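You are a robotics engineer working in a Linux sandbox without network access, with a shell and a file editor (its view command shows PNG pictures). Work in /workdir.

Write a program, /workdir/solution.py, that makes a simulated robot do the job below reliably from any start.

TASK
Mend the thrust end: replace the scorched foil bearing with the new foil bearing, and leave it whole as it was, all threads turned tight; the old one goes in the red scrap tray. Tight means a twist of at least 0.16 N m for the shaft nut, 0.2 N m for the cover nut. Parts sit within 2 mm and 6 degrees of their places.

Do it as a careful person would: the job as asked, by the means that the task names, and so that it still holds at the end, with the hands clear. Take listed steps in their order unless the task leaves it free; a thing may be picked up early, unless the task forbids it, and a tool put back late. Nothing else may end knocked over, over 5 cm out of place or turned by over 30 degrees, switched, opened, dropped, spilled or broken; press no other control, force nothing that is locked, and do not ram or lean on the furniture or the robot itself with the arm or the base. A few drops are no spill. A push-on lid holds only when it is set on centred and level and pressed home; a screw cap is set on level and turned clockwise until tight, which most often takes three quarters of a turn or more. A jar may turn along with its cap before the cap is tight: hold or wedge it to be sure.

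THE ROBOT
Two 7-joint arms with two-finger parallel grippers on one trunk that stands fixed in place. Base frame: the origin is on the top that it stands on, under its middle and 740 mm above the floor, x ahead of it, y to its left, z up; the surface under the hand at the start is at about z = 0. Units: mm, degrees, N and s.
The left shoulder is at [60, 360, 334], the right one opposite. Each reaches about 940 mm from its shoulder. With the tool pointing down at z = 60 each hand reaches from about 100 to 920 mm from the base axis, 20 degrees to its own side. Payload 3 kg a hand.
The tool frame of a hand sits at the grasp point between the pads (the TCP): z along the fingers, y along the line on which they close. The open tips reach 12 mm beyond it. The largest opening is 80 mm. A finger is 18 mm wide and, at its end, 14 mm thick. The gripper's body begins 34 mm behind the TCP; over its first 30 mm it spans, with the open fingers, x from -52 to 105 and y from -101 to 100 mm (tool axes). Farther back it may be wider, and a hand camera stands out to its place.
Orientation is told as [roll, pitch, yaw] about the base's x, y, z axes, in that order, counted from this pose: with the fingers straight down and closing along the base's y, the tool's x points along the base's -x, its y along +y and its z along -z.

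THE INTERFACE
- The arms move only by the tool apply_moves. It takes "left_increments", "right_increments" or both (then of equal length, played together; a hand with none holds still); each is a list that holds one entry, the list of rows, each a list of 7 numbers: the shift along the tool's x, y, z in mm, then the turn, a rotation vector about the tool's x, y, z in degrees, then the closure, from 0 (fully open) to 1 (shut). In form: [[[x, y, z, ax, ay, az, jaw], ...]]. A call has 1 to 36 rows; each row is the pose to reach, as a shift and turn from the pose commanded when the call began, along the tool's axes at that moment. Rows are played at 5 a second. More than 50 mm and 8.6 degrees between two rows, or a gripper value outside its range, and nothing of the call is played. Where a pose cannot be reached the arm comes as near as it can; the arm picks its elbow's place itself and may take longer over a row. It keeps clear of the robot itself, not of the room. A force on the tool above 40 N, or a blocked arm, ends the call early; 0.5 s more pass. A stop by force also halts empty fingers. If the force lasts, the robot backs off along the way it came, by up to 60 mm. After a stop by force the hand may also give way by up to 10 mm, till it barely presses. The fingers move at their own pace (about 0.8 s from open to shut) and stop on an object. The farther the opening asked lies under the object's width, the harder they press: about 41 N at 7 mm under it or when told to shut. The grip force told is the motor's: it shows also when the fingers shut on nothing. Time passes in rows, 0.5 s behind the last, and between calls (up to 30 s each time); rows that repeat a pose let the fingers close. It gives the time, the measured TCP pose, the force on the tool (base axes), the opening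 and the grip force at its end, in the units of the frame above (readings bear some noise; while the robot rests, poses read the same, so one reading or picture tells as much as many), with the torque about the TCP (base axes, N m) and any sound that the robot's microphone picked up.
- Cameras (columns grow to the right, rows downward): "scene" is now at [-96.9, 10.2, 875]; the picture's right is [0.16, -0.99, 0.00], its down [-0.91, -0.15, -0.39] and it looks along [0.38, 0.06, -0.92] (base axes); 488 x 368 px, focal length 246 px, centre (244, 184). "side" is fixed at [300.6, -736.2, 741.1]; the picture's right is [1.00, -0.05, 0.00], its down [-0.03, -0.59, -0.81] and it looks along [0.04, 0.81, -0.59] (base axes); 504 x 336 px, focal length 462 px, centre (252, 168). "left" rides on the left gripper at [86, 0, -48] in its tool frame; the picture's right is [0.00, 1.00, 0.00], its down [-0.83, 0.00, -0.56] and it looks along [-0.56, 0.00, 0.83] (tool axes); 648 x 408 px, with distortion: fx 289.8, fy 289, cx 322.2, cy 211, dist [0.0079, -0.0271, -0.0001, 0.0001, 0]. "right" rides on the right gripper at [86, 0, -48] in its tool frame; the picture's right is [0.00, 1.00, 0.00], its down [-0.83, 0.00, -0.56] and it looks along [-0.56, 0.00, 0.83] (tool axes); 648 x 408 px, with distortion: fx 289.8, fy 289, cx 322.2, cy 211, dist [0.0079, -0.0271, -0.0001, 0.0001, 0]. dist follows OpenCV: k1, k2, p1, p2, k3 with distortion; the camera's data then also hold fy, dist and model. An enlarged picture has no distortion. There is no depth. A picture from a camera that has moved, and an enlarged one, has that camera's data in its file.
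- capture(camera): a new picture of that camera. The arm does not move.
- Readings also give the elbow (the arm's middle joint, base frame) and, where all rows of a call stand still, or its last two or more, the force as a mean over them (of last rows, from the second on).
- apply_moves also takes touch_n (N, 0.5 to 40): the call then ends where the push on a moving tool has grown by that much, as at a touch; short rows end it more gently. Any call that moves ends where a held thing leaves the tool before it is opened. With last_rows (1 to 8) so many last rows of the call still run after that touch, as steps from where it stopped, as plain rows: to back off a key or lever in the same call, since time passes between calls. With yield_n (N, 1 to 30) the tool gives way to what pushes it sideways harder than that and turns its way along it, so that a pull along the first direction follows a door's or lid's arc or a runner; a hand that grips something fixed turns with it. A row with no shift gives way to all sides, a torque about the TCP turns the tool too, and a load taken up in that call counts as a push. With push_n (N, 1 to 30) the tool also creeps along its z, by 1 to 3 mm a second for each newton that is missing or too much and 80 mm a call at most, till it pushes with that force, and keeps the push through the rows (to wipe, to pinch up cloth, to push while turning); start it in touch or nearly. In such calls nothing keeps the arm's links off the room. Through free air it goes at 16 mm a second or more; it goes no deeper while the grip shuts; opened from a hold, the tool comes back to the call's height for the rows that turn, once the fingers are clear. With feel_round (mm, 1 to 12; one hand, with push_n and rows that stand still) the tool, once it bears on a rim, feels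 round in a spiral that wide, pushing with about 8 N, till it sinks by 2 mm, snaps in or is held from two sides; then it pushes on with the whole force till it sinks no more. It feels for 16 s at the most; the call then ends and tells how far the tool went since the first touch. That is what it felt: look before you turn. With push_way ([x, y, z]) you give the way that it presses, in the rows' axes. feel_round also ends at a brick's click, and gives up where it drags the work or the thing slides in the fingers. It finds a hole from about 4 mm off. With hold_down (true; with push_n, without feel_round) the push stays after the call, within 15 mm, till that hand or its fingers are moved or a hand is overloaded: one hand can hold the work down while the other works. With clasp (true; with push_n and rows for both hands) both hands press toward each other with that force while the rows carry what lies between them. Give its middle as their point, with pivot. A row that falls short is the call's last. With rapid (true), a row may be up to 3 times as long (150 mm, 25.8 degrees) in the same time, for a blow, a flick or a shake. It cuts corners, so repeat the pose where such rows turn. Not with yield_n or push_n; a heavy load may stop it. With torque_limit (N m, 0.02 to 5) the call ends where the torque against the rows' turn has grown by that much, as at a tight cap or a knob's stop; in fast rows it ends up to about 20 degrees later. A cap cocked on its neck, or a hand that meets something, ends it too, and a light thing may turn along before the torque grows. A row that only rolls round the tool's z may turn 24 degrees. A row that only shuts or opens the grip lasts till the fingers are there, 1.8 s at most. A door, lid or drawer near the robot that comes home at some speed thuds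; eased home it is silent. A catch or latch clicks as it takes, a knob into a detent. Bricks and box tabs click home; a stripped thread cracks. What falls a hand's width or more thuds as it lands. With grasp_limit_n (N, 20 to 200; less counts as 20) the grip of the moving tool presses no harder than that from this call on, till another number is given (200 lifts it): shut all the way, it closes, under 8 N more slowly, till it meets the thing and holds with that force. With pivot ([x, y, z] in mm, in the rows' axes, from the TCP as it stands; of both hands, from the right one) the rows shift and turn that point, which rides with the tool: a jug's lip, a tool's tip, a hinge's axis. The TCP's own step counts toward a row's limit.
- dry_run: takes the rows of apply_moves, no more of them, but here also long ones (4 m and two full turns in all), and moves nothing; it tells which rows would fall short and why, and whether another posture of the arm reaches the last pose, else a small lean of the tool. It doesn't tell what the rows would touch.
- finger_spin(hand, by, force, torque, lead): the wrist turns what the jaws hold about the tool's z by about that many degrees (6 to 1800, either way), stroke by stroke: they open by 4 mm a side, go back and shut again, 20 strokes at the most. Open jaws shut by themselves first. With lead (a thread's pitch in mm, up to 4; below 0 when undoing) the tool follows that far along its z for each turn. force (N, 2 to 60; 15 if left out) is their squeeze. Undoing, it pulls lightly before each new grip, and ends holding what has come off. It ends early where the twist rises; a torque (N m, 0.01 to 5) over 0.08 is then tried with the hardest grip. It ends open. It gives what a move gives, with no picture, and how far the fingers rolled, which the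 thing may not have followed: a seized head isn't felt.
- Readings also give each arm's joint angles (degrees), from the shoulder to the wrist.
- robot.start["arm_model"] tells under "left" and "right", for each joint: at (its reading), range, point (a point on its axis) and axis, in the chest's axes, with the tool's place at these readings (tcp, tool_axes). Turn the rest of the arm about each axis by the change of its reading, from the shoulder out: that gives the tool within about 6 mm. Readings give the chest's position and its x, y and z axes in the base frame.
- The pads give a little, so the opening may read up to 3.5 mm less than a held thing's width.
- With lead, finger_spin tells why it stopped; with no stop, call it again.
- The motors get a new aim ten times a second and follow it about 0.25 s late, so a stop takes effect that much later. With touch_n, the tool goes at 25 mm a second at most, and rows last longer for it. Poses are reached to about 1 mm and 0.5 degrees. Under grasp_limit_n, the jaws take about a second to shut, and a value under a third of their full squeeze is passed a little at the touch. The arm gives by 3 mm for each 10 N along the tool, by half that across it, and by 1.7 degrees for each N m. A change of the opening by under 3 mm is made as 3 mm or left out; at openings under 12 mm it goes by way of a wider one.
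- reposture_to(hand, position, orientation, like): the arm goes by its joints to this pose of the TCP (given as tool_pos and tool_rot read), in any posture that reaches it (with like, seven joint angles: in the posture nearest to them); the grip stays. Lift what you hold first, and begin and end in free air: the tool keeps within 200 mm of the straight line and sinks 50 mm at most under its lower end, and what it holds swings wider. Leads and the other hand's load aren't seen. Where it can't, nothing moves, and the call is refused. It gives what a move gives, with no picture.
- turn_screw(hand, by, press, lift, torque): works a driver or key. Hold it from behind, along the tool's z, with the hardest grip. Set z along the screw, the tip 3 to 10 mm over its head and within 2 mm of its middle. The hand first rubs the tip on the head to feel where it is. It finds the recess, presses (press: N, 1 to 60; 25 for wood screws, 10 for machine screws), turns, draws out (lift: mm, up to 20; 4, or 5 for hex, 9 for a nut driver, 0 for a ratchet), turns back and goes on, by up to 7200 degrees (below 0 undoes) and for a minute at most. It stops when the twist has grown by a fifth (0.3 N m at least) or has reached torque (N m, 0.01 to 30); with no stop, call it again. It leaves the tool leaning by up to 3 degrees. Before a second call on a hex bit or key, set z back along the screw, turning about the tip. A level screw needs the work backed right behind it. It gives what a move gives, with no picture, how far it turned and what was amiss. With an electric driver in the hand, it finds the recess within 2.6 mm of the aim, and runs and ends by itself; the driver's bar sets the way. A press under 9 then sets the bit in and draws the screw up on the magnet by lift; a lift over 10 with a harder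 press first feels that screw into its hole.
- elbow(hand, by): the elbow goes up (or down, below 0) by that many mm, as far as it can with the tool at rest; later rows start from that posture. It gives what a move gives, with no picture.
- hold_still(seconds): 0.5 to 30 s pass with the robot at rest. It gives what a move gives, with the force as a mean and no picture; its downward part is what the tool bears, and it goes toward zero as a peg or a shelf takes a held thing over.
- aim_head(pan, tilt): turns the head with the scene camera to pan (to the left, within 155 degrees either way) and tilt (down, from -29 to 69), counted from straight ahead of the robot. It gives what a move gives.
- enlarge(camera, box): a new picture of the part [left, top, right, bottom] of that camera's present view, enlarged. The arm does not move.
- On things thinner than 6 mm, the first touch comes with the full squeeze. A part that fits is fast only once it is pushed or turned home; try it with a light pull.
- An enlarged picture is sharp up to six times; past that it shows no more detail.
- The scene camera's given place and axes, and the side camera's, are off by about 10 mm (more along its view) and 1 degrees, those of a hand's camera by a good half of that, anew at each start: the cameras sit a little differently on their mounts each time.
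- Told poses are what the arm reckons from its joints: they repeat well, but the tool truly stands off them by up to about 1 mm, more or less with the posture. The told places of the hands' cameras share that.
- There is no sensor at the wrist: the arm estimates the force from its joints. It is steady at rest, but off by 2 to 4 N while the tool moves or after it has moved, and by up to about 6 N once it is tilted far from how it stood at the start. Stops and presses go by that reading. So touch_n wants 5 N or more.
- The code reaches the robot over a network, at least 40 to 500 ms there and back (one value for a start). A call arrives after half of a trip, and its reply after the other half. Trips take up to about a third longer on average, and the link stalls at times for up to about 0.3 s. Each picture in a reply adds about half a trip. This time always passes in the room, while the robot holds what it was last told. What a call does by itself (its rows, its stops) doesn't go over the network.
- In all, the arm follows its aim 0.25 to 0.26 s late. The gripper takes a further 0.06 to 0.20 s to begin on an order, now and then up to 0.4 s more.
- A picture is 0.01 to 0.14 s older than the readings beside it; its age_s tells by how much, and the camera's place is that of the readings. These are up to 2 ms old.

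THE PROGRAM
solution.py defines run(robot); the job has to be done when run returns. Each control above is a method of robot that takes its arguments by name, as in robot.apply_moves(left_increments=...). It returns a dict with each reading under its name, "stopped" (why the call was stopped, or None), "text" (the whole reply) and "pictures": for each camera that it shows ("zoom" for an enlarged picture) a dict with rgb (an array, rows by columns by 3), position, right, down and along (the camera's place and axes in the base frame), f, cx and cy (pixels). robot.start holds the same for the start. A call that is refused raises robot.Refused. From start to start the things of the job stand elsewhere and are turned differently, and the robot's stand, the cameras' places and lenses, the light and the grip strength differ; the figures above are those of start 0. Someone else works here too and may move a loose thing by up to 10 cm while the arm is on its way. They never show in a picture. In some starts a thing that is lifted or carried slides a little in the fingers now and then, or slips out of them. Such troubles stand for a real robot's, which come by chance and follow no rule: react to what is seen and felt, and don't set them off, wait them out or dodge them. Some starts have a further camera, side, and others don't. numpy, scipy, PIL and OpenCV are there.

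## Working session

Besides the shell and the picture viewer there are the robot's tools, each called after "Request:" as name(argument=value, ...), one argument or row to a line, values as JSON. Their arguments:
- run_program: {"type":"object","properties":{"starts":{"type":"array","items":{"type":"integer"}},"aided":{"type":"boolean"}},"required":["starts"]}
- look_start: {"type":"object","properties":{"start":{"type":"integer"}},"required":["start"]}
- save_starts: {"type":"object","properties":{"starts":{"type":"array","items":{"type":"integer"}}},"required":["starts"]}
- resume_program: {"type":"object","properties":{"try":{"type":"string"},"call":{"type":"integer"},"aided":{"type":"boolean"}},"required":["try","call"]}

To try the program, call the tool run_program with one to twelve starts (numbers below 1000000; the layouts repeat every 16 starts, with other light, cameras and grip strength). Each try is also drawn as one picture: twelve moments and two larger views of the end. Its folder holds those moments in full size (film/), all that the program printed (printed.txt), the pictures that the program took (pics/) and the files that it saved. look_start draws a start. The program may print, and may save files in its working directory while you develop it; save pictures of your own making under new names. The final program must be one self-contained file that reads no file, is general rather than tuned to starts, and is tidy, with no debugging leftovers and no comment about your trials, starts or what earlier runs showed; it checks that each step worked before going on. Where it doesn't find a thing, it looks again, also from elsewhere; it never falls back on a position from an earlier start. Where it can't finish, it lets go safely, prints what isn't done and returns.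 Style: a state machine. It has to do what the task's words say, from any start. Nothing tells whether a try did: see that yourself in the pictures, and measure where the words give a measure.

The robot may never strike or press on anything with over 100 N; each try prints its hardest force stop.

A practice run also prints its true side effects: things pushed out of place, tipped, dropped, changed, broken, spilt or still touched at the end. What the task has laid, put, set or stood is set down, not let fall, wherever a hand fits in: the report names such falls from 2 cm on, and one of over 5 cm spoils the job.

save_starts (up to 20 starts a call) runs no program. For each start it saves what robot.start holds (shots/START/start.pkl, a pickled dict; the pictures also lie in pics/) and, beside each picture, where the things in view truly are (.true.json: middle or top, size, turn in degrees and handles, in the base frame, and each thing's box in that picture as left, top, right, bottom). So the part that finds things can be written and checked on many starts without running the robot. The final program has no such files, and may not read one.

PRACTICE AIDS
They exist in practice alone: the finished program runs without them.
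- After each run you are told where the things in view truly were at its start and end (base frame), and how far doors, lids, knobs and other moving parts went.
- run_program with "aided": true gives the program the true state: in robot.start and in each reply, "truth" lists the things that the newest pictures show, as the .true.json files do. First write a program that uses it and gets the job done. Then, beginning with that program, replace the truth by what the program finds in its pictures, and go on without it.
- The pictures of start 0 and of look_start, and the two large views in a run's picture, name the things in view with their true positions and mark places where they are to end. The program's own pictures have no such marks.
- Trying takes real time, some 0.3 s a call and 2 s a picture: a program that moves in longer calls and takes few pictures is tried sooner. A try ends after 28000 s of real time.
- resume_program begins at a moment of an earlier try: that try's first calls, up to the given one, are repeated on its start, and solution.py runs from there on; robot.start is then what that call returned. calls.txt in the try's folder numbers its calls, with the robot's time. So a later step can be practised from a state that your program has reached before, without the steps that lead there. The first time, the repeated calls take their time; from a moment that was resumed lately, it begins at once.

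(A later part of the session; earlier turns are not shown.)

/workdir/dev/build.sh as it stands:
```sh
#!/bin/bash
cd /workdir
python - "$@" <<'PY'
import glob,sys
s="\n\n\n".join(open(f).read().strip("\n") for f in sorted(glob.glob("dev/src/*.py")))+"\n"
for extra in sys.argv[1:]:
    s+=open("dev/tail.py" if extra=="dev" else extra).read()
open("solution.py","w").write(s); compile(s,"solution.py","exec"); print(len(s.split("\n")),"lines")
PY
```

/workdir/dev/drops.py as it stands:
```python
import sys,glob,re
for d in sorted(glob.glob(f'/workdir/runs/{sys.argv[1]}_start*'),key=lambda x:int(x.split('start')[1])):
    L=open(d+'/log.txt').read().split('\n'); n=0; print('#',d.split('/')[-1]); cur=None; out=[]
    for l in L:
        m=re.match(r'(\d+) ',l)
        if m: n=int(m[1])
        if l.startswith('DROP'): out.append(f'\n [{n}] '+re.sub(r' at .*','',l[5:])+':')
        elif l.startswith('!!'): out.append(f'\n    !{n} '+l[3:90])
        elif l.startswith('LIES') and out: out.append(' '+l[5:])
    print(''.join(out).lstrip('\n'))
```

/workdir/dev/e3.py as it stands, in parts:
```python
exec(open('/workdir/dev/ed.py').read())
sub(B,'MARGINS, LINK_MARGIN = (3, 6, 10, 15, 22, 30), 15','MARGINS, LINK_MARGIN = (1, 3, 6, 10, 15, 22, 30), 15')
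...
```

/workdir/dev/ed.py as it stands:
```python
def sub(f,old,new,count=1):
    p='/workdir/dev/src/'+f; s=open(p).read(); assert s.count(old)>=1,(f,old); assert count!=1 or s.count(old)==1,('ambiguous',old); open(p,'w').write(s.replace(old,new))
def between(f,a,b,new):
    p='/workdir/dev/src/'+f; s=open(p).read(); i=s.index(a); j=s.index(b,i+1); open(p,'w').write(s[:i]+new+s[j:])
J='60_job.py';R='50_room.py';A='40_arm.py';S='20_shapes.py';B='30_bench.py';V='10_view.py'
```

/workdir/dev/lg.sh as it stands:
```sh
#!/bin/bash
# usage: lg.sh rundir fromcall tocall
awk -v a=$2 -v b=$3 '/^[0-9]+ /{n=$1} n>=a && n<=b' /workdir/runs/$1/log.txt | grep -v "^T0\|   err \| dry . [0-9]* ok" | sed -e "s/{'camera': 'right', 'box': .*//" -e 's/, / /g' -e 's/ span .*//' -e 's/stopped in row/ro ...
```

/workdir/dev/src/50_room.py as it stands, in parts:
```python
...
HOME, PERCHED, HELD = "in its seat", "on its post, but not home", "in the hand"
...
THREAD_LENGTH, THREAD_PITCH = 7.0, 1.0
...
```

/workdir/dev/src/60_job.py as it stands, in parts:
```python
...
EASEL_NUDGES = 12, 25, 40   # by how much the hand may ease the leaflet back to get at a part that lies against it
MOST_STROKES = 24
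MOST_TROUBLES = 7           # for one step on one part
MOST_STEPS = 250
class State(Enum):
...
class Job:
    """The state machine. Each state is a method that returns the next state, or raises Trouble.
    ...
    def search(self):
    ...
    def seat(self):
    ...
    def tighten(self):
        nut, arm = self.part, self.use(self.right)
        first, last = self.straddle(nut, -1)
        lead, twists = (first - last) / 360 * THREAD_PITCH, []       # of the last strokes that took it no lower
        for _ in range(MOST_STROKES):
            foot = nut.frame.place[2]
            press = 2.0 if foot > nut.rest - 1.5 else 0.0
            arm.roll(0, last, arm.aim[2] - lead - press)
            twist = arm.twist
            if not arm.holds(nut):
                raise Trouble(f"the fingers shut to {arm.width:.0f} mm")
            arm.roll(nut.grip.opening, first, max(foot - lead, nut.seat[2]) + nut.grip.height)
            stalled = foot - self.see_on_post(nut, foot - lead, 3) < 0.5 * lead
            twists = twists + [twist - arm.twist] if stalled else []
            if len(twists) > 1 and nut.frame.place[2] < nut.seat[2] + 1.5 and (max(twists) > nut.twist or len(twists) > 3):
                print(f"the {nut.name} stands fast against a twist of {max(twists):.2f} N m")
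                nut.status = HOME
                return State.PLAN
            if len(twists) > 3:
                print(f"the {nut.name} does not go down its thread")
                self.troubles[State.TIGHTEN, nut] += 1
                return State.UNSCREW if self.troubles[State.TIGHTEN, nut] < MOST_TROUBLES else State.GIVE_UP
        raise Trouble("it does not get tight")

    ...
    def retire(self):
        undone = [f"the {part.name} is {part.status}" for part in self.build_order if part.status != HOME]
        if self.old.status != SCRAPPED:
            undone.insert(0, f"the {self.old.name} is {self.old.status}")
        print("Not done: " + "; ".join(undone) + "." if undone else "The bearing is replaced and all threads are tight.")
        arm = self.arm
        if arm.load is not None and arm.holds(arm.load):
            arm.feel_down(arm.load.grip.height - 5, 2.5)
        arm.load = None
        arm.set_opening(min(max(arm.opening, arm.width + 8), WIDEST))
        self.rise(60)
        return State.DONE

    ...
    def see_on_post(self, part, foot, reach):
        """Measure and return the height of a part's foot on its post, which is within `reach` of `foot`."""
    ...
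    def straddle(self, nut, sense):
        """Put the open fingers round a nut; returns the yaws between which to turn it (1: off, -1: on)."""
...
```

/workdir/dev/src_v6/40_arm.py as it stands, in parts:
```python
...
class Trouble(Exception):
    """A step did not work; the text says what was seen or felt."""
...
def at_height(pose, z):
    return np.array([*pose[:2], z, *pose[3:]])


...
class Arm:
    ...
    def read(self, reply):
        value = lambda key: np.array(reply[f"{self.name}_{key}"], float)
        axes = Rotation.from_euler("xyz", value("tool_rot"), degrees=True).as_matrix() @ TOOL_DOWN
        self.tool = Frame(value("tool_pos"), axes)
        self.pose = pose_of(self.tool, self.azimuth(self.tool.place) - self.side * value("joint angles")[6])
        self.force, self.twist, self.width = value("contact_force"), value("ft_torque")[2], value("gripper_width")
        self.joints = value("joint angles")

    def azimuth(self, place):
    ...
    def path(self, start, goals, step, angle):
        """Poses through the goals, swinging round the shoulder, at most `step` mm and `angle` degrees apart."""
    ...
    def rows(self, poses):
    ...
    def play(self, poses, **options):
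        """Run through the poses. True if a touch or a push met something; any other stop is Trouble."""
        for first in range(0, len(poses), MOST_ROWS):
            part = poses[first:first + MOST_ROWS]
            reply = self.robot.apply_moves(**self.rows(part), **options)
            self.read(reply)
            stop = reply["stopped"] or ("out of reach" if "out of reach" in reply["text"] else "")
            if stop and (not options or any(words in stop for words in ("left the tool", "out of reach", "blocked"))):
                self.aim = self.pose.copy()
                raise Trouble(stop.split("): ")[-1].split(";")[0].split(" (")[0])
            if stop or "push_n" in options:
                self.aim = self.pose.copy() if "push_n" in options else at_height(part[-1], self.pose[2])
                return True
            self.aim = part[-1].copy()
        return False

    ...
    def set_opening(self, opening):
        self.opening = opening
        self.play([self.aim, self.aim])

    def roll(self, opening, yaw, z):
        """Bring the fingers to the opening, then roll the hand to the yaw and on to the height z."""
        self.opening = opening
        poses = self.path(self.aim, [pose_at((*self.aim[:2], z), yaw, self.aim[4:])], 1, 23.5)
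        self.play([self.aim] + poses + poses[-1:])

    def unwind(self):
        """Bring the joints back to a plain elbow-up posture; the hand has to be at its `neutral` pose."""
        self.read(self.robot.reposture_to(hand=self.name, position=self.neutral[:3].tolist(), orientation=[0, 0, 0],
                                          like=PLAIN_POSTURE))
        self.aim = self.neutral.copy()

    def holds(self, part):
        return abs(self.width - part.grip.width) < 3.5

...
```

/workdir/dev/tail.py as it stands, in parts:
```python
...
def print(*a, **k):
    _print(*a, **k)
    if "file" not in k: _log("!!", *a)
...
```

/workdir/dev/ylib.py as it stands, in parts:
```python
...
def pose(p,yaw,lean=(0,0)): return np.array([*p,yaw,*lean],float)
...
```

```bash
cd /workdir; python3 dev/drops.py 029 | cut -c1-210 | grep -v "stands fast" | awk '{k=$0; sub(/![0-9]+ /,"",k); if(k!=p) print; p=k}'
```

```text
# 029_start80
 [79] right cover nut lane: right(428,-77,8)t0
 [245] scorched bearing plain:
    !254 MOVED red scrap tray [205.0, 213.0, 18.0] [200.0, 215.0, 18.0]
    !301 search (scorched bearing): it is nowhere to be seen scorc(174,225,19)t180
 [451] cover plain: cover(372,145,40)t0 right(510,-380,8)t0
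 [569] left cover nut lane: left(432,-7,8)t0 left(510,-379,8)t0
    !656 The bearing is replaced and all threads are tight.
# 029_start82
 [75] right cover nut plain: right(235,79,13)t90
 [227] runner plain: runne(399,-224,10)t0
 [333] runner plain: runne(260,-30,94)t0P
 [424] cover plain: cover(446,187,37)t134 cover(497,-459,34)t90 cover(537,-463,40)t0
    !552 fetch (right cover nut): the fingers met something on the way down right(235,79,13)t90
    !572 fetch (right cover nut): the fingers met something on the way down right(235,79,13)t90 right(510,-420,12)t90 right(517,-425,8)t0
    !730 The bearing is replaced and all threads are tight.
# 029_start83
 [256] new bearing plain: new(249,129,15)t0
 [349] runner plain:
    !405 search (runner): it is nowhere to be seen
    !459 search (runner): it is nowhere to be seen runne(445,-151,10)t0
    !520 fetch (runner): it is not where it was
    !574 search (runner): it is nowhere to be seen
    !790 Not done: the runner is not found; the shaft nut is lying loose; the cover is lying loo
# 029_start84
 [120] left cover nut tilted: left(332,-202,8)t180
 [261] shaft nut plain: shaft(337,-112,8)t180
 [325] runner plain: runne(273,-84,16)t13
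 [368] new bearing tilted:
    !383 search (new bearing): out of reach
    !455 Not done: the new bearing is not found; the runner is lying loose; the shaft nut is lyi
    !459 retire (new bearing): out of reach
# 029_start85
 [240] scorched bearing plain: scorc(315,339,19)t0
 [286] new bearing plain: new(259,144,15)t0
 [467] right cover nut lane: right(420,39,8)t0
    !501 MOVED leaflet [520.0, -72.0, 133.0] [533.0, -74.0, 133.0] right(300,211,7)t0
    !536 tighten (right cover nut): the force on the tool passed its limit at 63 N right(310,-33,142)t0P
    !549 tighten (right cover nut): the fingers met something on the way down right(310,-33,141)t0P
    !608 tighten (right cover nut): the force on the tool passed its limit at 40 N right(310,-33,138)t0P
    !632 tighten (right cover nut): the force on the tool passed its limit at 40 N right(310,-33,137)t0P
    !653 tighten (right cover nut): the force on the tool passed its limit at 40 N
    !653 Not done: the right cover nut is on its post, but not home; the left cover nut is lying
# 029_start86
 [78] right cover nut plain: right(410,252,8)t0
 [259] shaft nut lane: shaft(380,-60,8)t180
 [280] runner plain: runne(260,-31,94)t0P
 [315] scorched bearing plain: scorc(249,297,19)t0
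    !418 MOVED leaflet [484.0, -114.0, 133.0] [502.0, -117.0, 133.0] shaft(159,140,8)t180WRONG[159.0, 140.0, 53.0]t180 shaft(161,143,13)t90 shaft(168,143,7)t1
    !656 The bearing is replaced and all threads are tight.
# 029_start87
 [141] cover tilted:
    !151 MOVED leaflet [494.0, -35.0, 133.0] [522.0, -39.0, 133.0] cover(229,-353,34)t89
    !378 fetch (new bearing): it is not where it was new(57,85,15)t0
    !443 fetch (new bearing): it is not where it was new(56,85,14)t1
 [493] runner plain: runne(409,-269,10)t0 runne(500,-450,10)t0
 [696] cover plain:
    !705 MOVED leaflet [522.0, -39.0, 133.0] [569.0, -44.0, 133.0] cover(68,-81,34)t89
    !955 stow (cover): there is no free place for it
    !973 give_up (cover): there is no free place for it
    !973 Not done: the cover is in the hand; the right cover nut is lying loose; the left cover 
# 029_start89
 [85] right cover nut lane: right(487,-25,8)t0
 [239] runner tilted: runne(563,-256,10)t0
 [309] scorched bearing plain: scorc(335,134,19)t0 runne(510,-420,9)t0
 [562] left cover nut plain:
    !625 search (left cover nut): it is nowhere to be seen
    !1032 Not done: the left cover nut is not found.
# 029_start90
 [78] right cover nut plain: right(307,174,7)t0
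 [240] scorched bearing plain:
    !249 MOVED red scrap tray [300.0, 340.0, 18.0] [288.0, 339.0, 18.0]
    !298 search (scorched bearing): it is nowhere to be seen
    !534 search (scorched bearing): it is nowhere to be seen scorc(253,318,33)t134
    !604 fetch (new bearing): it is not where it was new(152,247,9)t2WRONG[156.0, 246.0, 15.0]t0
    !749 fetch (new bearing): the views from the hand do not agree new(153,246,10)t2WRONG[156.0, 246.0, 15.0]t0
    !852 fetch (new bearing): the views from the hand do not agree new(152,247,8)t1WRONG[156.0, 246.0, 15.0]t0
    !955 fetch (new bearing): the views from the hand do not agree new(152,247,8)t2WRONG[156.0, 246.0, 15.0]t0
    !1058 fetch (new bearing): the views from the hand do not agree new(151,247,8)t2WRONG[156.0, 246.0, 15.0]t0
    !1161 fetch (new bearing): the views from the hand do not agree new(153,247,8)t1WRONG[156.0, 246.0, 15.0]t0
    !1264 fetch (new bearing): the views from the hand do not agree
    !1264 Not done: the new bearing is lying loose; the runner is lying loose; the shaft nut is l
# 029_start91
 [78] right cover nut plain: right(369,-14,8)t0
 [260] shaft nut tilted: shaft(536,-186,8)t180
 [342] scorched bearing plain:
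    !358 MOVED red scrap tray [300.0, 440.0, 18.0] [285.0, 454.0, 18.0] scorc(253,441,16)t1
    !470 fetch (scorched bearing): the views from the hand do not agree scorc(255,439,19)t0 shaft(482,-202,13)t90 shaft(489,-198,8)t0
 [581] shaft nut plain: shaft(535,-143,8)t180 shaft(483,-196,13)t90 shaft(491,-200,7)t0
    !851 The bearing is replaced and all threads are tight.
# 029_start92
 [78] right cover nut tilted: right(396,72,8)t0
 [183] cover plain:
    !192 MOVED leaflet [527.0, -144.0, 133.0] [537.0, -147.0, 133.0] cover(379,-92,37)t136
    !375 fetch (runner): it is not where it was runne(315,-331,10)t0 runne(480,-509,10)t0 runne(481,-510,10)t0 runne(481,-511,10)t0 runne(481,-510,10)t0 runne(480,-510,10)t0 runne(480,-511,10)t0 runne(481,-510,
    !972 stow (runner): the held thing left the tool runne(482,-511,10)t0 runne(480,-511,10)t0 runne(481,-511,10)t0 runne(481,-511,10)t0 runne(481,-510,10)t0 runne(480,-511,10)t0 runne(481,-511,10)t0 runne(481,
    !1429 TIME CAP
    !1436 Not done: the runner is not found; the shaft nut is lying loose; the cover is lying loo
# 029_start94
 [222] runner plain: runne(474,-292,10)t0
 [291] scorched bearing plain:
    !300 MOVED red scrap tray [254.0, 215.0, 18.0] [254.0, 209.0, 18.0]
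    !347 search (scorched bearing): it is nowhere to be seen scorc(253,246,18)t179
 [455] shaft nut lane: shaft(443,90,14)t130
    !485 fetch (shaft nut): the fingers met something on the way down shaft(445,90,14)t134
    !514 fetch (shaft nut): the fingers met something on the way down shaft(445,90,14)t136
    !630 fetch (shaft nut): the fingers met something on the way down shaft(445,90,14)t136 shaft(516,-375,8)t180 shaft(652,-423,13)t90 shaft(651,-420,7)t1
 [815] cover plain: cover(310,20,110)t0P
    !949 The bearing is replaced and all threads are tight.
```

```bash
cd /workdir && n=$(grep -n "stands fast against a twist of 0.09" runs/029_start82/log.txt | cut -d: -f1); sed -n $((n-42)),${n}p runs/029_start82/log.txt | grep -v "  err\|enlarge" | sed -e 's/, / /g' -e 's/ moved.*//' -e 's/  */ /g' | cut -c1-170
```

```text
 truth shaft nut [260.0 -30.0 116.0] [109.0 124.0] yaw -155.0 tilt 0
 fit SHAFT_NUT [259.99 -30.37 108.29] yaw -90.1 tilt 0.0 score 0.59
390 t=732.8 r n=15 p [260.1 -29.9 122.3] [-0.1 -0.1 -46.5] F [0.0 0.4 0.7] Tz -0.22 w 25.1 g 51.0 q [31 -2 28 159 2 23 104]
391 t=736.7 r n=15 p [260.6 -29.7 122.2] [-0.1 -0.2 -106.2] F [0.8 0.2 0.8] Tz -0.01 w 34.0 g 0.0 q [39 -2 20 159 2 23 -196]
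 truth shaft nut [260.0 -30.0 115.0] [108.0 123.0] yaw -95.0 tilt 0
 fit SHAFT_NUT [260.2 -30.43 107.23] yaw -90.1 tilt 0.0 score 0.60
393 t=740.6 r n=15 p [259.8 -29.9 120.9] [-0.1 -0.1 -46.5] F [-3.8 0.9 0.3] Tz -0.08 w 24.8 g 51.4 q [30 -1 29 159 2 22 104]
394 t=744.8 r n=15 p [260.5 -30.2 121.3] [-0.1 -0.2 -106.2] F [-0.4 0.6 -0.3] Tz 0.09 w 33.8 g 0.2 q [37 -1 22 159 1 23 -196]
 truth shaft nut [260.0 -30.0 114.0] [107.0 122.0] yaw -35.0 tilt 0
 fit SHAFT_NUT [260.19 -30.43 106.37] yaw -90.1 tilt 0.0 score 0.60
396 t=748.7 r n=15 p [260.1 -29.9 120.1] [-0.1 0.0 -46.5] F [-3.5 -0.1 0.8] Tz -0.12 w 24.6 g 51.0 q [29 -1 30 159 2 22 104]
397 t=752.4 r n=15 p [260.6 -30.1 120.3] [-0.1 -0.2 -106.3] F [0.5 0.2 -0.4] Tz -0.19 w 34.6 g 0.0 q [36 -1 23 159 1 22 -196]
 truth shaft nut [260.0 -30.0 113.0] [106.0 121.0] yaw 24.0 tilt 0
 fit SHAFT_NUT [260.17 -30.42 105.45] yaw -90.1 tilt 0.0 score 0.59
399 t=756.3 r n=15 p [259.7 -30.1 119.2] [0.1 -0.1 -46.3] F [0.6 -0.4 -0.5] Tz -0.12 w 24.8 g 50.8 q [29 -1 30 159 1 22 104]
400 t=760.1 r n=15 p [260.2 -30.5 119.2] [0.0 0.0 -106.2] F [0.9 -0.1 -0.9] Tz 0.0 w 34.0 g 0.1 q [35 -1 24 159 1 22 -196]
 truth shaft nut [260.0 -30.0 112.0] [105.0 120.0] yaw 84.0 tilt 0
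 fit SHAFT_NUT [260.04 -30.39 104.44] yaw -90.1 tilt 0.0 score 0.60
402 t=764.0 r n=15 p [260.2 -30.5 119.3] [0.0 0.1 -46.5] F [-0.4 -1.1 0.9] Tz -0.13 w 24.3 g 50.6 q [29 -1 30 159 2 22 104]
403 t=767.7 r n=15 p [260.1 -30.3 118.8] [0.0 0.0 -106.2] F [1.7 0.1 0.1] Tz 0.06 w 34.3 g 0.0 q [34 -1 25 159 1 22 -196]
 truth shaft nut [260.0 -30.0 112.0] [104.0 119.0] yaw 24.0 tilt 0
 fit SHAFT_NUT [260.02 -30.38 104.29] yaw -90.1 tilt 0.0 score 0.60
405 t=771.6 r n=15 p [260.2 -30.4 118.6] [-0.1 0.2 -46.3] F [0.8 -0.8 -0.8] Tz -0.01 w 24.6 g 51.2 q [29 -1 30 159 2 22 104]
406 t=775.4 r n=15 p [260.7 -30.3 118.6] [0.0 0.1 -106.3] F [-0.3 1.6 -0.3] Tz -0.1 w 34.6 g 0.0 q [33 -1 26 159 1 22 -196]
 truth shaft nut [260.0 -30.0 112.0] [104.0 119.0] yaw 24.0 tilt 0
 fit SHAFT_NUT [260.14 -30.42 103.98] yaw -90.1 tilt 0.0 score 0.59
408 t=779.5 r n=15 p [260.3 -30.5 118.6] [0.0 -0.1 -46.5] F [1.2 -0.5 -0.5] Tz -0.06 w 24.6 g 50.8 q [28 -1 31 159 1 22 104]
409 t=783.3 r n=15 p [260.5 -30.2 118.6] [0.0 0.0 -106.3] F [0.6 -1.3 0.5] Tz -0.07 w 34.6 g 0.1 q [33 -1 26 159 1 22 -196]
 truth shaft nut [260.0 -30.0 112.0] [104.0 119.0] yaw 24.0 tilt 0
 fit SHAFT_NUT [260.09 -30.4 103.97] yaw -90.1 tilt 0.0 score 0.58
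411 t=787.4 r n=15 p [260.5 -30.8 118.3] [0.0 0.1 -46.1] F [0.7 -1.9 -0.3] Tz -0.1 w 24.6 g 51.0 q [28 -1 31 159 2 22 104]
412 t=791.2 r n=15 p [260.3 -30.1 119.3] [0.0 0.1 -106.5] F [-0.5 -0.1 0.8] Tz -0.07 w 34.6 g 0.1 q [33 -1 26 159 1 22 -196]
 truth shaft nut [260.0 -30.0 112.0] [104.0 119.0] yaw 24.0 tilt 0
 fit SHAFT_NUT [260.01 -30.38 104.06] yaw -90.1 tilt 0.0 score 0.58
!! the shaft nut stands fast against a twist of 0.09 N m
```

```bash
cd /workdir && cat > dev/xtwist.py <<'E'


# ---- development only: how does torque_limit behave on a tight nut, and in free air?
def _x(job):
    nut, arm = job.part, job.right
    first, last = job.straddle(nut, -1); out = []
    def stroke(limit, step=3, n=10):
        poses = [arm.aim + [0, 0, 0, -step * (k + 1), 0, 0] for k in range(n)]
        t0 = arm.twist
        r = job.robot.apply_moves(**arm.rows(poses), torque_limit=limit); arm.read(r)
        m = _re.search(r"row (\d+)", r["stopped"] or ""); arm.aim[3] = arm.pose[3]
        return f"{limit}:{m[1] if m else '-'}({arm.twist - t0:+.2f})", r["stopped"]
    for grip in (0, 1):
        out = []
        for limit in ((0.1, 0.15, 0.2, 0.25, 0.3, 0.3) if not grip else (0.25, 0.3, 0.3, 0.35, 0.4, 0.5, 0.6, 0.8, 0.3)):
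            arm.roll(nut.grip.opening, first - 100, arm.aim[2])
            if grip: arm.set_opening(0)
            a, why = stroke(limit); out.append(a)
            if why and grip and limit == 0.25: print(why[:160])
        print("grip" if grip else "free", *out)
    arm.roll(nut.grip.opening, first - 100, arm.aim[2]); job.see_on_post(nut, nut.frame.place[2], 3)
    print([t["yaw"] for t in job.robot.seen if "cover nut" in t["name"]])
    return State.DONE
if True:
    _un = Job.unscrew
    Job.unscrew = lambda job: _x(job) if "truth" in job.robot.start else _un(job)
E
dev/build.sh dev dev/xtwist.py
```

```text
1842 lines
```

Request:
run_program(
  starts=[82,85,87,94,80],
  aided=true,
)

```text
start 82: the program ran to its end; ended at 161 s after 91 calls; force stops 0; side effects: thrust cover is still touched; picture: runs/030_start82/film.png
truly, at the start (base frame, mm): new foil bearing middle [117.0, 48.0, 15.0], turned -20.0 degrees; thrust cover middle [260.0, -30.0, 110.0], turned -90.0 degrees; cover nut middle [260.0, 23.0, 135.0], turned -90.0 degrees; cover nut middle [260.0, -83.0, 135.0], turned -90.0 degrees; thrust scrap top [250.0, 290.0, 4.0], turned -90.0 degrees; leaflet middle [549.0, -28.0, 133.0], turned -94.0 degrees; red scrap tray middle [250.0, 290.0, 18.0], turned -90.0 degrees
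truly, at the end (base frame, mm): new foil bearing middle [117.0, 48.0, 15.0], turned -20.0 degrees; thrust cover middle [260.0, -30.0, 110.0], turned -90.0 degrees; cover nut middle [260.0, 23.0, 136.0], turned -90.0 degrees; cover nut middle [260.0, -83.0, 135.0], turned -110.0 degrees; thrust scrap top [250.0, 290.0, 4.0], turned -90.0 degrees; size fifty lip seal middle [75.0, -230.0, 5.0], turned -79.0 degrees; leaflet middle [549.0, -28.0, 133.0], turned -94.0 degrees; red scrap tray middle [250.0, 290.0, 18.0], turned -90.0 degrees
free 0.1:10(+0.11) 0.15:-(+0.08) 0.2:-(-0.04) 0.25:-(+0.11) 0.3:-(-0.08) 0.3:-(-0.03)
stopped in row 3 (right hand): the torque grew by the amount asked; the commanded pose is now the measured one
grip 0.25:3(-0.14) 0.3:3(+0.18) 0.3:6(-0.11) 0.35:2(-0.10) 0.4:-(+0.17) 0.5:10(+0.10) 0.6:-(+0.18) 0.8:-(+0.25) 0.3:3(-0.16)
[-90.0, -110.0]
t 160.7 real 148 calls 91

start 85: the program ran to its end; ended at 161 s after 91 calls; force stops 0; side effects: none; picture: runs/030_start85/film.png
truly, at the start (base frame, mm): new foil bearing middle [233.0, 168.0, 15.0], turned -86.0 degrees; thrust cover middle [310.0, 20.0, 110.0], turned -90.0 degrees; cover nut middle [310.0, 73.0, 135.0], turned -90.0 degrees; cover nut middle [310.0, -33.0, 135.0], turned -90.0 degrees; thrust scrap top [300.0, 340.0, 4.0], turned -90.0 degrees; leaflet middle [520.0, -72.0, 133.0], turned -96.0 degrees; red scrap tray middle [300.0, 340.0, 18.0], turned -90.0 degrees
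truly, at the end (base frame, mm): new foil bearing middle [233.0, 168.0, 15.0], turned -86.0 degrees; thrust cover middle [310.0, 20.0, 110.0], turned -90.0 degrees; cover nut middle [310.0, 73.0, 136.0], turned -90.0 degrees; cover nut middle [310.0, -33.0, 135.0], turned -109.0 degrees; thrust scrap top [300.0, 340.0, 4.0], turned -90.0 degrees; leaflet middle [520.0, -72.0, 133.0], turned -96.0 degrees; size fifty lip seal middle [125.0, -180.0, 5.0], turned -79.0 degrees; red scrap tray middle [300.0, 340.0, 18.0], turned -90.0 degrees; size forty-five shim middle [345.0, -440.0, 1.0], turned 81.0 degrees
free 0.1:-(-0.11) 0.15:-(-0.23) 0.2:7(+0.14) 0.25:-(-0.08) 0.3:-(-0.07) 0.3:-(-0.21)
stopped in row 3 (right hand): the torque grew by the amount asked; the commanded pose is now the measured one
grip 0.25:3(-0.07) 0.3:3(-0.10) 0.3:3(-0.01) 0.35:4(-0.07) 0.4:3(-0.23) 0.5:-(+0.20) 0.6:-(-0.16) 0.8:-(+0.22) 0.3:2(-0.04)
[-90.0, -109.0]
t 161.2 real 144 calls 91

start 87: the program ran to its end; ended at 190 s after 91 calls; force stops 0; side effects: none; picture: runs/030_start87/film.png
truly, at the start (base frame, mm): new foil bearing middle [123.0, 151.0, 15.0], turned 60.0 degrees; thrust cover middle [260.0, -30.0, 110.0], turned -90.0 degrees; cover nut middle [260.0, 23.0, 135.0], turned -90.0 degrees; cover nut middle [260.0, -83.0, 135.0], turned -90.0 degrees; thrust scrap top [250.0, 290.0, 4.0], turned -90.0 degrees; leaflet middle [494.0, -35.0, 133.0], turned -102.0 degrees
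truly, at the end (base frame, mm): new foil bearing middle [123.0, 151.0, 15.0], turned 60.0 degrees; thrust cover middle [260.0, -30.0, 110.0], turned -90.0 degrees; cover nut middle [260.0, 23.0, 136.0], turned -90.0 degrees; cover nut middle [260.0, -83.0, 135.0], turned -110.0 degrees; thrust scrap top [250.0, 290.0, 4.0], turned -90.0 degrees; leaflet middle [494.0, -35.0, 133.0], turned -102.0 degrees; size fifty lip seal middle [75.0, -230.0, 5.0], turned -79.0 degrees; red scrap tray middle [250.0, 290.0, 18.0], turned -90.0 degrees; size forty-five shim middle [295.0, -490.0, 1.0], turned 81.0 degrees
free 0.1:3(+0.15) 0.15:-(+0.03) 0.2:-(-0.11) 0.25:-(+0.04) 0.3:-(+0.20) 0.3:-(+0.20)
stopped in row 3 (right hand): the torque grew by the amount asked; the commanded pose is now the measured one
grip 0.25:3(-0.23) 0.3:5(-0.10) 0.3:2(-0.06) 0.35:8(-0.29) 0.4:3(-0.19) 0.5:3(-0.04) 0.6:-(+0.28) 0.8:-(+0.21) 0.3:3(-0.30)
[-90.0, -110.0]
t 189.4 real 168 calls 91

start 94: the program ran to its end; ended at 182 s after 91 calls; force stops 0; side effects: none; picture: runs/030_start94/film.png
truly, at the start (base frame, mm): new foil bearing middle [282.0, -89.0, 15.0], turned -100.0 degrees; thrust cover middle [310.0, 20.0, 110.0], turned -90.0 degrees; cover nut middle [310.0, 73.0, 135.0], turned -90.0 degrees; cover nut middle [310.0, -33.0, 135.0], turned -90.0 degrees; thrust scrap top [254.0, 215.0, 4.0], turned -97.0 degrees; leaflet middle [569.0, -44.0, 133.0], turned -80.0 degrees
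truly, at the end (base frame, mm): new foil bearing middle [282.0, -89.0, 15.0], turned -100.0 degrees; thrust cover middle [310.0, 20.0, 110.0], turned -90.0 degrees; cover nut middle [310.0, 73.0, 136.0], turned -90.0 degrees; cover nut middle [310.0, -33.0, 135.0], turned -107.0 degrees; thrust scrap top [254.0, 215.0, 4.0], turned -97.0 degrees; leaflet middle [569.0, -44.0, 133.0], turned -80.0 degrees; size fifty lip seal middle [125.0, -180.0, 5.0], turned -79.0 degrees; red scrap tray middle [254.0, 215.0, 18.0], turned -97.0 degrees; size forty-five shim middle [345.0, -440.0, 1.0], turned 81.0 degrees
free 0.1:-(-0.09) 0.15:-(-0.05) 0.2:-(-0.11) 0.25:-(+0.02) 0.3:-(-0.05) 0.3:-(+0.09)
stopped in row 3 (right hand): the torque grew by the amount asked; the commanded pose is now the measured one
grip 0.25:3(-0.16) 0.3:3(-0.24) 0.3:3(-0.03) 0.35:4(-0.13) 0.4:4(+0.02) 0.5:8(+0.05) 0.6:-(+0.18) 0.8:-(+0.14) 0.3:2(-0.15)
[-90.0, -107.0]
t 181.0 real 159 calls 91

start 80: the program ran to its end; ended at 184 s after 91 calls; force stops 0; side effects: none; picture: runs/030_start80/film.png
truly, at the start (base frame, mm): new foil bearing middle [301.0, -141.0, 15.0], turned 56.0 degrees; thrust cover middle [260.0, -30.0, 110.0], turned -90.0 degrees; cover nut middle [260.0, 23.0, 135.0], turned -90.0 degrees; cover nut middle [260.0, -83.0, 135.0], turned -90.0 degrees; thrust scrap top [205.0, 213.0, 4.0], turned -76.0 degrees; leaflet middle [552.0, 11.0, 133.0], turned -92.0 degrees
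truly, at the end (base frame, mm): new foil bearing middle [301.0, -141.0, 15.0], turned 56.0 degrees; thrust cover middle [260.0, -30.0, 110.0], turned -90.0 degrees; cover nut middle [260.0, 23.0, 136.0], turned -90.0 degrees; cover nut middle [260.0, -83.0, 135.0], turned -111.0 degrees; thrust scrap top [205.0, 213.0, 4.0], turned -76.0 degrees; size fifty lip seal middle [75.0, -230.0, 5.0], turned -79.0 degrees; leaflet middle [552.0, 11.0, 133.0], turned -92.0 degrees; red scrap tray middle [205.0, 213.0, 18.0], turned -76.0 degrees; size forty-five shim middle [295.0, -490.0, 1.0], turned 81.0 degrees
free 0.1:4(+0.09) 0.15:-(+0.11) 0.2:-(-0.13) 0.25:-(+0.11) 0.3:-(+0.10) 0.3:-(-0.01)
stopped in row 5 (right hand): the torque grew by the amount asked; the commanded pose is now the measured one
grip 0.25:5(-0.25) 0.3:2(-0.11) 0.3:-(+0.07) 0.35:3(-0.09) 0.4:3(-0.18) 0.5:-(+0.48) 0.6:-(+0.21) 0.8:-(+0.39) 0.3:3(-0.32)
[-90.0, -111.0]
t 183.7 real 169 calls 91
```

```bash
cd /workdir; cat > /tmp/e.py <<'E'
exec(open('/workdir/dev/ed.py').read())
between(J,'        lead, twists = (first - last)','        raise Trouble("it does not get tight")','''        lead, stalls = (first - last) / 360 * THREAD_PITCH, 0       # the last strokes that took it no lower
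        for _ in range(MOST_STROKES):
            foot = nut.frame.place[2]
            press = 2.0 if foot > nut.rest - 1.5 else 0.0
            arm.roll(0, last, arm.aim[2] - lead - press)
            if not arm.holds(nut):
                raise Trouble(f"the fingers shut to {arm.width:.0f} mm")
            arm.roll(nut.grip.opening, first, max(foot - lead, nut.seat[2]) + nut.grip.height)
            stalls = stalls + 1 if foot - self.see_on_post(nut, foot - lead, 3) < 0.5 * lead else 0
            if stalls > 1 and nut.frame.place[2] < nut.seat[2] + 1.5:
                proved = arm.meets_twist(nut.twist + TWIST_NOISE)
                if proved or stalls > 5:
                    print(f"the {nut.name} {'holds' if proved else 'turns no more, but is not shown to hold'} {nut.twist} N m")
                    nut.status = HOME
                    return State.PLAN
            elif stalls > 3:
                print(f"the {nut.name} does not go down its thread")
                self.troubles[State.TIGHTEN, nut] += 1
                return State.UNSCREW if self.troubles[State.TIGHTEN, nut] < MOST_TROUBLES else State.GIVE_UP
''')
sub(J,'MOST_STROKES = 24\n','TWIST_NOISE = 0.1           # N m by which the twist that the arm reckons may be off\nMOST_STROKES = 24\n')
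sub(J,'"The bearing is replaced and all threads are tight."','"The bearing is replaced and the thrust end is whole."')
sub(A,'''    def unwind(self):''','''    def meets_twist(self, twist):
        """Grip what is between the fingers, turn it slowly clockwise and let go. True if that took the twist (N m)."""
        opening = self.opening
        self.set_opening(0)
        met = self.play(self.path(self.aim, [self.aim - [0, 0, 0, 30, 0, 0]], 1, 3), torque_limit=twist)
        self.set_opening(opening)
        return met

    def unwind(self):''')
sub(A,'self.aim = self.pose.copy() if "push_n" in options else at_height(part[-1], self.pose[2])','self.aim = at_height(part[-1], self.pose[2]) if "touch_n" in options else self.pose.copy()')
sub(A,'''        self.force, self.twist, self.width = value("contact_force"), value("ft_torque")[2], value("gripper_width")
        self.joints = value("joint angles")
''','''        self.force, self.width, self.joints = value("contact_force"), value("gripper_width"), value("joint angles")
''')
sub(A,'True if a touch or a push met something;','True if a touch, a push or a twist met something;')
E
python3 /tmp/e.py; echo "--- 84"; dev/lg.sh 029_start84 366 397 250 | grep -v "truth\|  fit "
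```

```text
--- 84
366 dry r 9 right hand would fall short: row 6 7 8 9 (row 6: the arm would meet the other arm; short by 11.0 mm and 9.0 degrees; no clear posture reaches the last pose from here; it does with the tool turned b
368 t=794.8 r n=10 p [201.8 47.9 135.6] [-19.5 -27.1 134.9] F [1.1 -0.5 -2.7] Tz -0.12 w 49.4 g 42.5 q [22 13 29 160 -52 -22 -27]
DROP new bearing tilted at [201.64 47.65 135.65 129.95 32.82 4.1 ]
369 t=796.2 r n=3 p [201.8 47.9 135.5] [-19.5 -27.1 134.9] F [1.1 -0.5 -0.5] Tz -0.13 w 61.4 g 0.0 ['heard: thud'] q [22 13 29 160 -52 -22 -27]
370 t=797.8 r n=3 p [202.5 47.6 194.9] [-19.6 -27.5 134.9] F [0.6 0.3 -1.2] Tz -0.23 w 61.4 g 0.0 q [14 5 34 149 -101 -23 24]
371 t=799.4 r n=2 p [202.4 47.6 194.8] [-19.6 -27.5 135.0] F [0.6 0.3 -1.2] Tz -0.24 w 0.0 g 31.9 q [14 5 34 149 -101 -23 24]
== RECOVER new bearing t 799.4 real 734
372 t=800.7 r n=0 {'seconds': 0.5} p [202.4 47.6 194.8] [-19.6 -27.5 135.0] F [0.5 0.3 -1.2] Tz -0.24 w 0.0 g 32.1 q [14 5 34 149 -101 -23 24]
373 t=802.6 r n=2 p [202.1 47.6 195.9] [-19.6 -27.5 135.0] F [0.7 0.3 -1.4] Tz -0.28 w 62.4 g 0.0 q [14 4 34 148 -102 -23 25]
375 t=804.1 r n=2 p [202.1 47.6 195.9] [-19.6 -27.5 135.0] F [0.7 0.3 -1.4] Tz -0.28 w 62.4 g 0.0 q [14 4 34 148 -102 -23 25]
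== SEARCH new bearing t 804.1 real 737
 examine [203.46 39.43 207.33]
376 dry r 17 right hand would fall short: row 8 9 10 11 12 13 14 15 16 17 (row 8: joint 6 7 at its end (1 is at the shoulder); short by 1.0 mm and 9.0 degrees; another posture of the arm reaches the last
377 dry r 11 right hand would fall short: row 7 8 9 10 11 (row 7: joint 6 7 at its end (1 is at the shoulder); short by 3.0 mm and 6.0 degrees; another posture of the arm reaches the last pose)
378 dry r 11 right hand would fall short: row 4 5 6 7 8 9 10 11 (row 4: joint 5 6 at its end (1 is at the shoulder); short by 12.0 mm and 1.0 degrees; another posture of the arm reaches the last pose)
379 dry r 18 right hand would fall short: row 6 7 8 9 10 11 12 13 14 15 16 17 18 (row 6: joint 6 7 at its end (1 is at the shoulder); short by 24.0 mm and 12.0 degrees; another posture of the arm reac
380 dry r 11 right hand would fall short: row 4 5 6 7 8 9 10 11 (row 4: joint 5 6 at its end (1 is at the shoulder); short by 12.0 mm and 3.0 degrees; another posture of the arm reaches the last pose)
381 dry r 14 right hand would fall short: row 5 6 7 8 9 10 11 12 13 14 (row 5: joint 5 6 at its end (1 is at the shoulder); short by 28.0 mm and 4.0 degrees; another posture of the arm reaches the last p
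382 dry r 15 right hand would fall short: row 5 6 7 8 9 10 11 12 13 14 15 (row 5: joint 5 6 at its end (1 is at the shoulder); short by 21.0 mm and 2.0 degrees; another posture of the arm reaches the la
 EXAM bearing 0.00 false [203.46 39.43 207.33] 33
 examine [310.48 20.16 54. ]
383 t=809.9 r n=22 p [247.9 39.2 199.0] [2.9 -19.1 87.5] F [1.6 0.6 -0.4] Tz -0.13 w 62.4 g 0.0 ['right hand out of reach approached as far as the arm can: row 10 (row 10: joint 6 7 at its end (1 is at the shoulder); short by 5.0 mm and 5.0 degrees)'
!! search (new bearing): out of reach
== RECOVER new bearing t 809.9 real 741
384 t=811.2 r n=0 {'seconds': 0.5} p [248.0 39.2 199.0] [2.8 -19.1 87.6] F [1.6 0.5 -0.3] Tz -0.12 w 62.4 g 0.0 q [72 11 -19 127 -148 -32 120]
385 t=812.6 r n=2 p [248.0 39.2 199.0] [2.8 -19.1 87.6] F [1.6 0.5 -0.4] Tz -0.12 w 68.4 g 0.0 q [72 11 -19 127 -148 -32 120]
387 t=814.2 r n=2 p [248.0 39.2 199.0] [2.8 -19.1 87.6] F [1.6 0.5 -0.4] Tz -0.12 w 68.4 g 0.0 q [72 11 -19 127 -148 -32 120]
== SEARCH new bearing t 814.2 real 744
 examine [203.46 39.43 207.33]
388 dry r 14 right hand would fall short: row 3 4 5 6 7 8 9 10 11 12 13 14 (row 3: joint 6 7 at its end (1 is at the shoulder); short by 4.0 mm and 9.0 degrees; another posture of the arm reaches the l
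389 dry r 7 right hand would fall short: row 3 4 5 6 7 (row 3: joint 6 7 at its end (1 is at the shoulder); short by 19.0 mm and 8.0 degrees; another posture of the arm reaches the last pose)
390 dry r 10 right hand would fall short: row 3 4 5 6 7 8 9 10 (row 3: joint 6 7 at its end (1 is at the shoulder); short by 46.0 mm and 6.0 degrees; another posture of the arm reaches the last pose)
391 dry r 15 right hand would fall short: row 3 4 5 6 7 8 9 10 11 12 13 14 15 (row 3: joint 6 7 at its end (1 is at the shoulder); short by 27.0 mm and 11.0 degrees; another posture of the arm reaches
392 dry r 13 right hand would fall short: row 3 4 5 6 7 8 9 10 11 12 13 (row 3: joint 6 7 at its end (1 is at the shoulder); short by 25.0 mm and 9.0 degrees; another posture of the arm reaches the last
393 dry r 13 right hand would fall short: row 3 4 5 6 7 8 9 10 11 12 13 (row 3: joint 6 7 at its end (1 is at the shoulder); short by 36.0 mm and 9.0 degrees; another posture of the arm reaches the last
394 dry r 14 right hand would fall short: row 3 4 5 6 7 8 9 10 11 12 13 14 (row 3: joint 6 7 at its end (1 is at the shoulder); short by 37.0 mm and 2.0 degrees; another posture of the arm reaches the 
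 EXAM bearing 0.00 false [203.46 39.43 207.33] 33
 examine [310.48 20.16 54. ]
395 t=818.4 r n=15 p [248.5 38.2 198.6] [3.2 -18.9 86.4] F [1.2 0.3 0.2] Tz -0.11 w 68.4 g 0.0 ['right hand out of reach approached as far as the arm can: row 3 (row 3: joint 6 7 at its end (1 is at the shoulder); short by 6.0 mm and 5.0 degrees)'] q
!! search (new bearing): out of reach
== RECOVER new bearing t 818.4 real 747
396 t=819.7 r n=0 {'seconds': 0.5} p [248.4 38.1 198.5] [3.2 -18.9 86.4] F [1.2 0.3 0.2] Tz -0.1 w 68.4 g 0.2 q [74 11 -22 127 -147 -33 120]
397 t=821.1 r n=2 p [248.4 38.1 198.5] [3.2 -18.9 86.4] F [1.2 0.3 0.2] Tz -0.1 w 74.4 g 0.0 q [74 11 -22 127 -147 -33 120]
```

```bash
cd /workdir && echo "--- 92"; dev/lg.sh 029_start92 388 452 200 | grep -v "truth\|enlarge\|capture" | cut -c1-190 | head -44
```

```text
--- 92
388 t=781.3 r n=23 p [260.6 -29.8 204.6] [0.2 -0.2 173.6] F [0.9 1.1 0.3] Tz 0.19 w 45.8 g 0.0 q [41 -16 19 157 8 39 -121]
 fit RUNNER [259.35 -26.52 81.92] yaw -90.2 tilt 0.0 score 0.15 moved [ -0.96 3.3 -18.48] g1 0.3s
 fit RUNNER [259.36 -29.95 73.73] yaw -90.6 tilt 4.4 score 0.19 moved [ 0.01 -3.44 -8.19] g1 0.3s
391 t=789.2 r n=32 p [260.7 -29.3 214.3] [0.1 -0.3 -41.3] F [0.4 1.3 0.4] Tz 0.11 w 45.8 g 0.1 q [5 -29 57 155 33 47 76]
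394 t=793.8 r n=18 p [260.4 -30.1 214.1] [-0.1 0.1 58.6] F [-0.5 1.3 0.1] Tz 0.11 w 45.8 g 0.1 q [23 -21 38 156 19 42 -14]
 fit RUNNER [253.68 -23.86 106.62] yaw -18.7 tilt 135.0 score 0.14 moved [-6.64 5.96 22.62] g20 1.0s
 fit RUNNER [254.59 -24.37 107.07] yaw -17.6 tilt 145.4 score 0.16 moved [ 0.91 -0.51 0.45] g1 0.2s
 EXAM runner 0.14 false [251.41 -30.55 99.55] 135
397 t=800.7 r n=24 p [400.5 -520.3 399.4] [-0.2 -0.1 -89.9] F [0.5 1.1 -0.2] Tz 0.13 w 45.8 g 0.0 q [-39 -34 12 140 6 73 59]
398 t=802.0 r n=2 p [400.5 -520.3 399.4] [-0.2 -0.1 -89.8] F [0.5 1.2 -0.2] Tz 0.13 w 79.8 g 0.1 q [-39 -34 12 140 6 73 59]
401 t=806.4 r n=17 p [420.9 -301.0 419.4] [0.2 0.2 0.2] F [-0.4 -0.9 0.6] Tz 0.09 w 79.8 g 0.0 q [-8 -36 14 139 9 77 1]
402 t=807.4 r n=2 p [420.8 -301.0 419.4] [0.2 0.2 0.2] F [-0.4 -0.9 0.7] Tz 0.08 w 79.8 g 0.2 q [-8 -36 14 139 9 77 1]
405 t=811.9 r n=18 p [420.5 -300.1 419.6] [0.2 -0.2 100.1] F [-0.4 0.8 -0.1] Tz 0.16 w 79.8 g 0.1 q [14 -35 -3 139 -2 76 -89]
406 t=812.9 r n=2 p [420.5 -300.1 419.5] [0.2 -0.2 100.1] F [-0.5 0.9 0.1] Tz 0.17 w 79.8 g 0.1 q [14 -35 -3 139 -2 76 -89]
409 t=816.9 r n=15 p [560.7 -40.0 399.6] [0.4 -0.2 179.6] F [-0.8 -0.9 0.8] Tz 0.15 w 79.8 g 0.1 q [31 6 2 101 0 74 -147]
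410 t=817.8 r n=2 p [560.7 -40.1 399.6] [0.4 -0.2 179.6] F [-0.8 -0.9 0.7] Tz 0.15 w 79.8 g 0.0 q [31 6 2 101 0 74 -147]
413 t=820.6 r n=9 p [420.7 58.7 419.8] [0.4 0.4 -170.3] F [-0.1 0.1 -0.1] Tz 0.18 w 79.8 g 0.1 q [39 -2 10 108 0 74 -140]
414 t=821.6 r n=2 p [420.7 58.8 419.8] [0.4 0.4 -170.3] F [0.0 0.1 -0.2] Tz 0.16 w 79.8 g 0.0 q [39 -2 10 108 0 74 -140]
417 t=825.3 r n=14 p [380.0 200.0 400.0] [0.0 0.0 120.5] F [-0.1 -0.7 0.8] Tz 0.2 w 79.8 g 0.1 q [48 16 14 88 -4 77 -58]
418 t=826.3 r n=2 p [380.0 200.0 400.0] [0.0 0.0 120.5] F [-0.1 -0.8 0.7] Tz 0.21 w 79.8 g 0.1 q [48 16 14 88 -4 77 -58]
421 t=832.5 r n=26 p [380.3 200.1 419.4] [0.4 0.1 -44.8] F [-1.2 -0.4 -0.7] Tz 0.09 w 79.8 g 0.2 q [59 15 1 86 0 79 105]
422 t=833.4 r n=2 p [380.3 200.1 419.5] [0.4 0.1 -44.8] F [-1.3 -0.3 -0.7] Tz 0.08 w 79.8 g 0.2 q [59 15 1 86 0 79 105]
 peaks (320,-330)=0.99 (308,-295)=0.32 (282,-328)=0.27 (345,-302)=0.21
 examine [ 320. -330. 0.]
424 dry r 20 right hand would fall short: row 18 19 20 (row 18: the arm would meet the robot's body; short by 23.0 mm and 4.0 degrees; another posture of the arm reaches the last pose)
425 dry r 20 right hand would fall short: row 18 19 20 (row 18: the arm would meet the robot's body; short by 4.0 mm and 2.0 degrees; another posture of the arm reaches the last pose)
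427 t=844.1 r n=23 p [419.7 -300.1 418.9] [0.0 -0.3 100.0] F [0.6 2.4 -0.3] Tz 0.14 w 79.8 g 0.0 q [47 -42 -30 139 -19 80 -72]
430 t=848.5 r n=17 p [420.1 60.2 420.4] [0.0 0.1 -170.1] F [-0.6 -0.9 0.3] Tz 0.17 w 79.8 g 0.0 q [80 -2 -30 108 -1 74 -140]
 fit RUNNER [ 314.75 -331.35 0. ] yaw -0.1 tilt 0.0 score 0.50 moved [-5.25 -1.35 0. ] g20 1.1s
 fit RUNNER [ 314.67 -331.44 -0.07] yaw -0.1 tilt 0.5 score 0.50 moved [-0.09 -0.09 -0.07] g1 0.3s
 EXAM runner 0.50 true [ 314.75 -331.35 10. ] 0
LIES runne(315,-331,10)t0
== FETCH runner t 848.5 real 828
 GRASP right 0 [ 317.17 -330.7 16.09 15. -7.76 28.98] (8 53 66 0.0) 2.3s
433 t=853.7 r n=2 p [420.1 60.1 420.4] [0.0 0.1 -170.1] F [-0.7 -0.8 0.2] Tz 0.18 w 65.8 g 0.1 q [80 -2 -30 108 -1 74 -140]
434 t=860.8 r n=32 p [316.3 -331.3 98.6] [0.1 30.1 14.8] F [-1.1 1.8 1.2] Tz 0.21 w 65.8 g 0.1 q [46 -2 -39 161 -6 51 -2]
 fit RUNNER [ 315.53 -331.51 0. ] yaw -0.1 tilt 0.0 score 0.53 moved [ 0.78 -0.16 0. ] g1 0.1s
436 t=862.4 r n=4 p [317.7 -330.6 38.5] [0.1 30.2 14.9] F [-2.6 0.1 0.7] Tz 0.19 w 65.8 g 0.0 q [48 14 -36 159 10 40 -13]
 fit RUNNER [ 315.27 -331.64 0. ] yaw -0.1 tilt 0.0 score 0.43 moved [-0.26 -0.13 0. ] g1 0.1s
438 t=863.6 r n=2 p [317.6 -330.7 38.5] [0.1 30.1 14.8] F [-2.6 0.0 0.8] Tz 0.18 w 65.8 g 0.0 q [48 14 -36 159 10 40 -13]
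439 t=866.2 r n=10 {'touch_n': 8} p [317.6 -331.3 16.7] [0.1 30.2 14.8] F [-1.5 1.4 1.8] Tz 0.3 w 65.8 g 0.1 q [46 20 -31 158 16 37 -17]
440 t=867.9 r n=2 p [317.6 -331.2 16.7] [0.1 30.1 15.3] F [-1.5 1.2 1.7] Tz 0.32 w 52.2 g 37.2 q [46 20 -31 158 16 36 -17]
441 t=869.3 r n=4 p [317.6 -330.5 31.5] [0.1 30.1 15.3] F [-2.0 0.7 -2.4] Tz 0.11 w 52.2 g 37.7 q [47 16 -34 159 12 39 -15]
== STOW runner t 869.3 real 845
```

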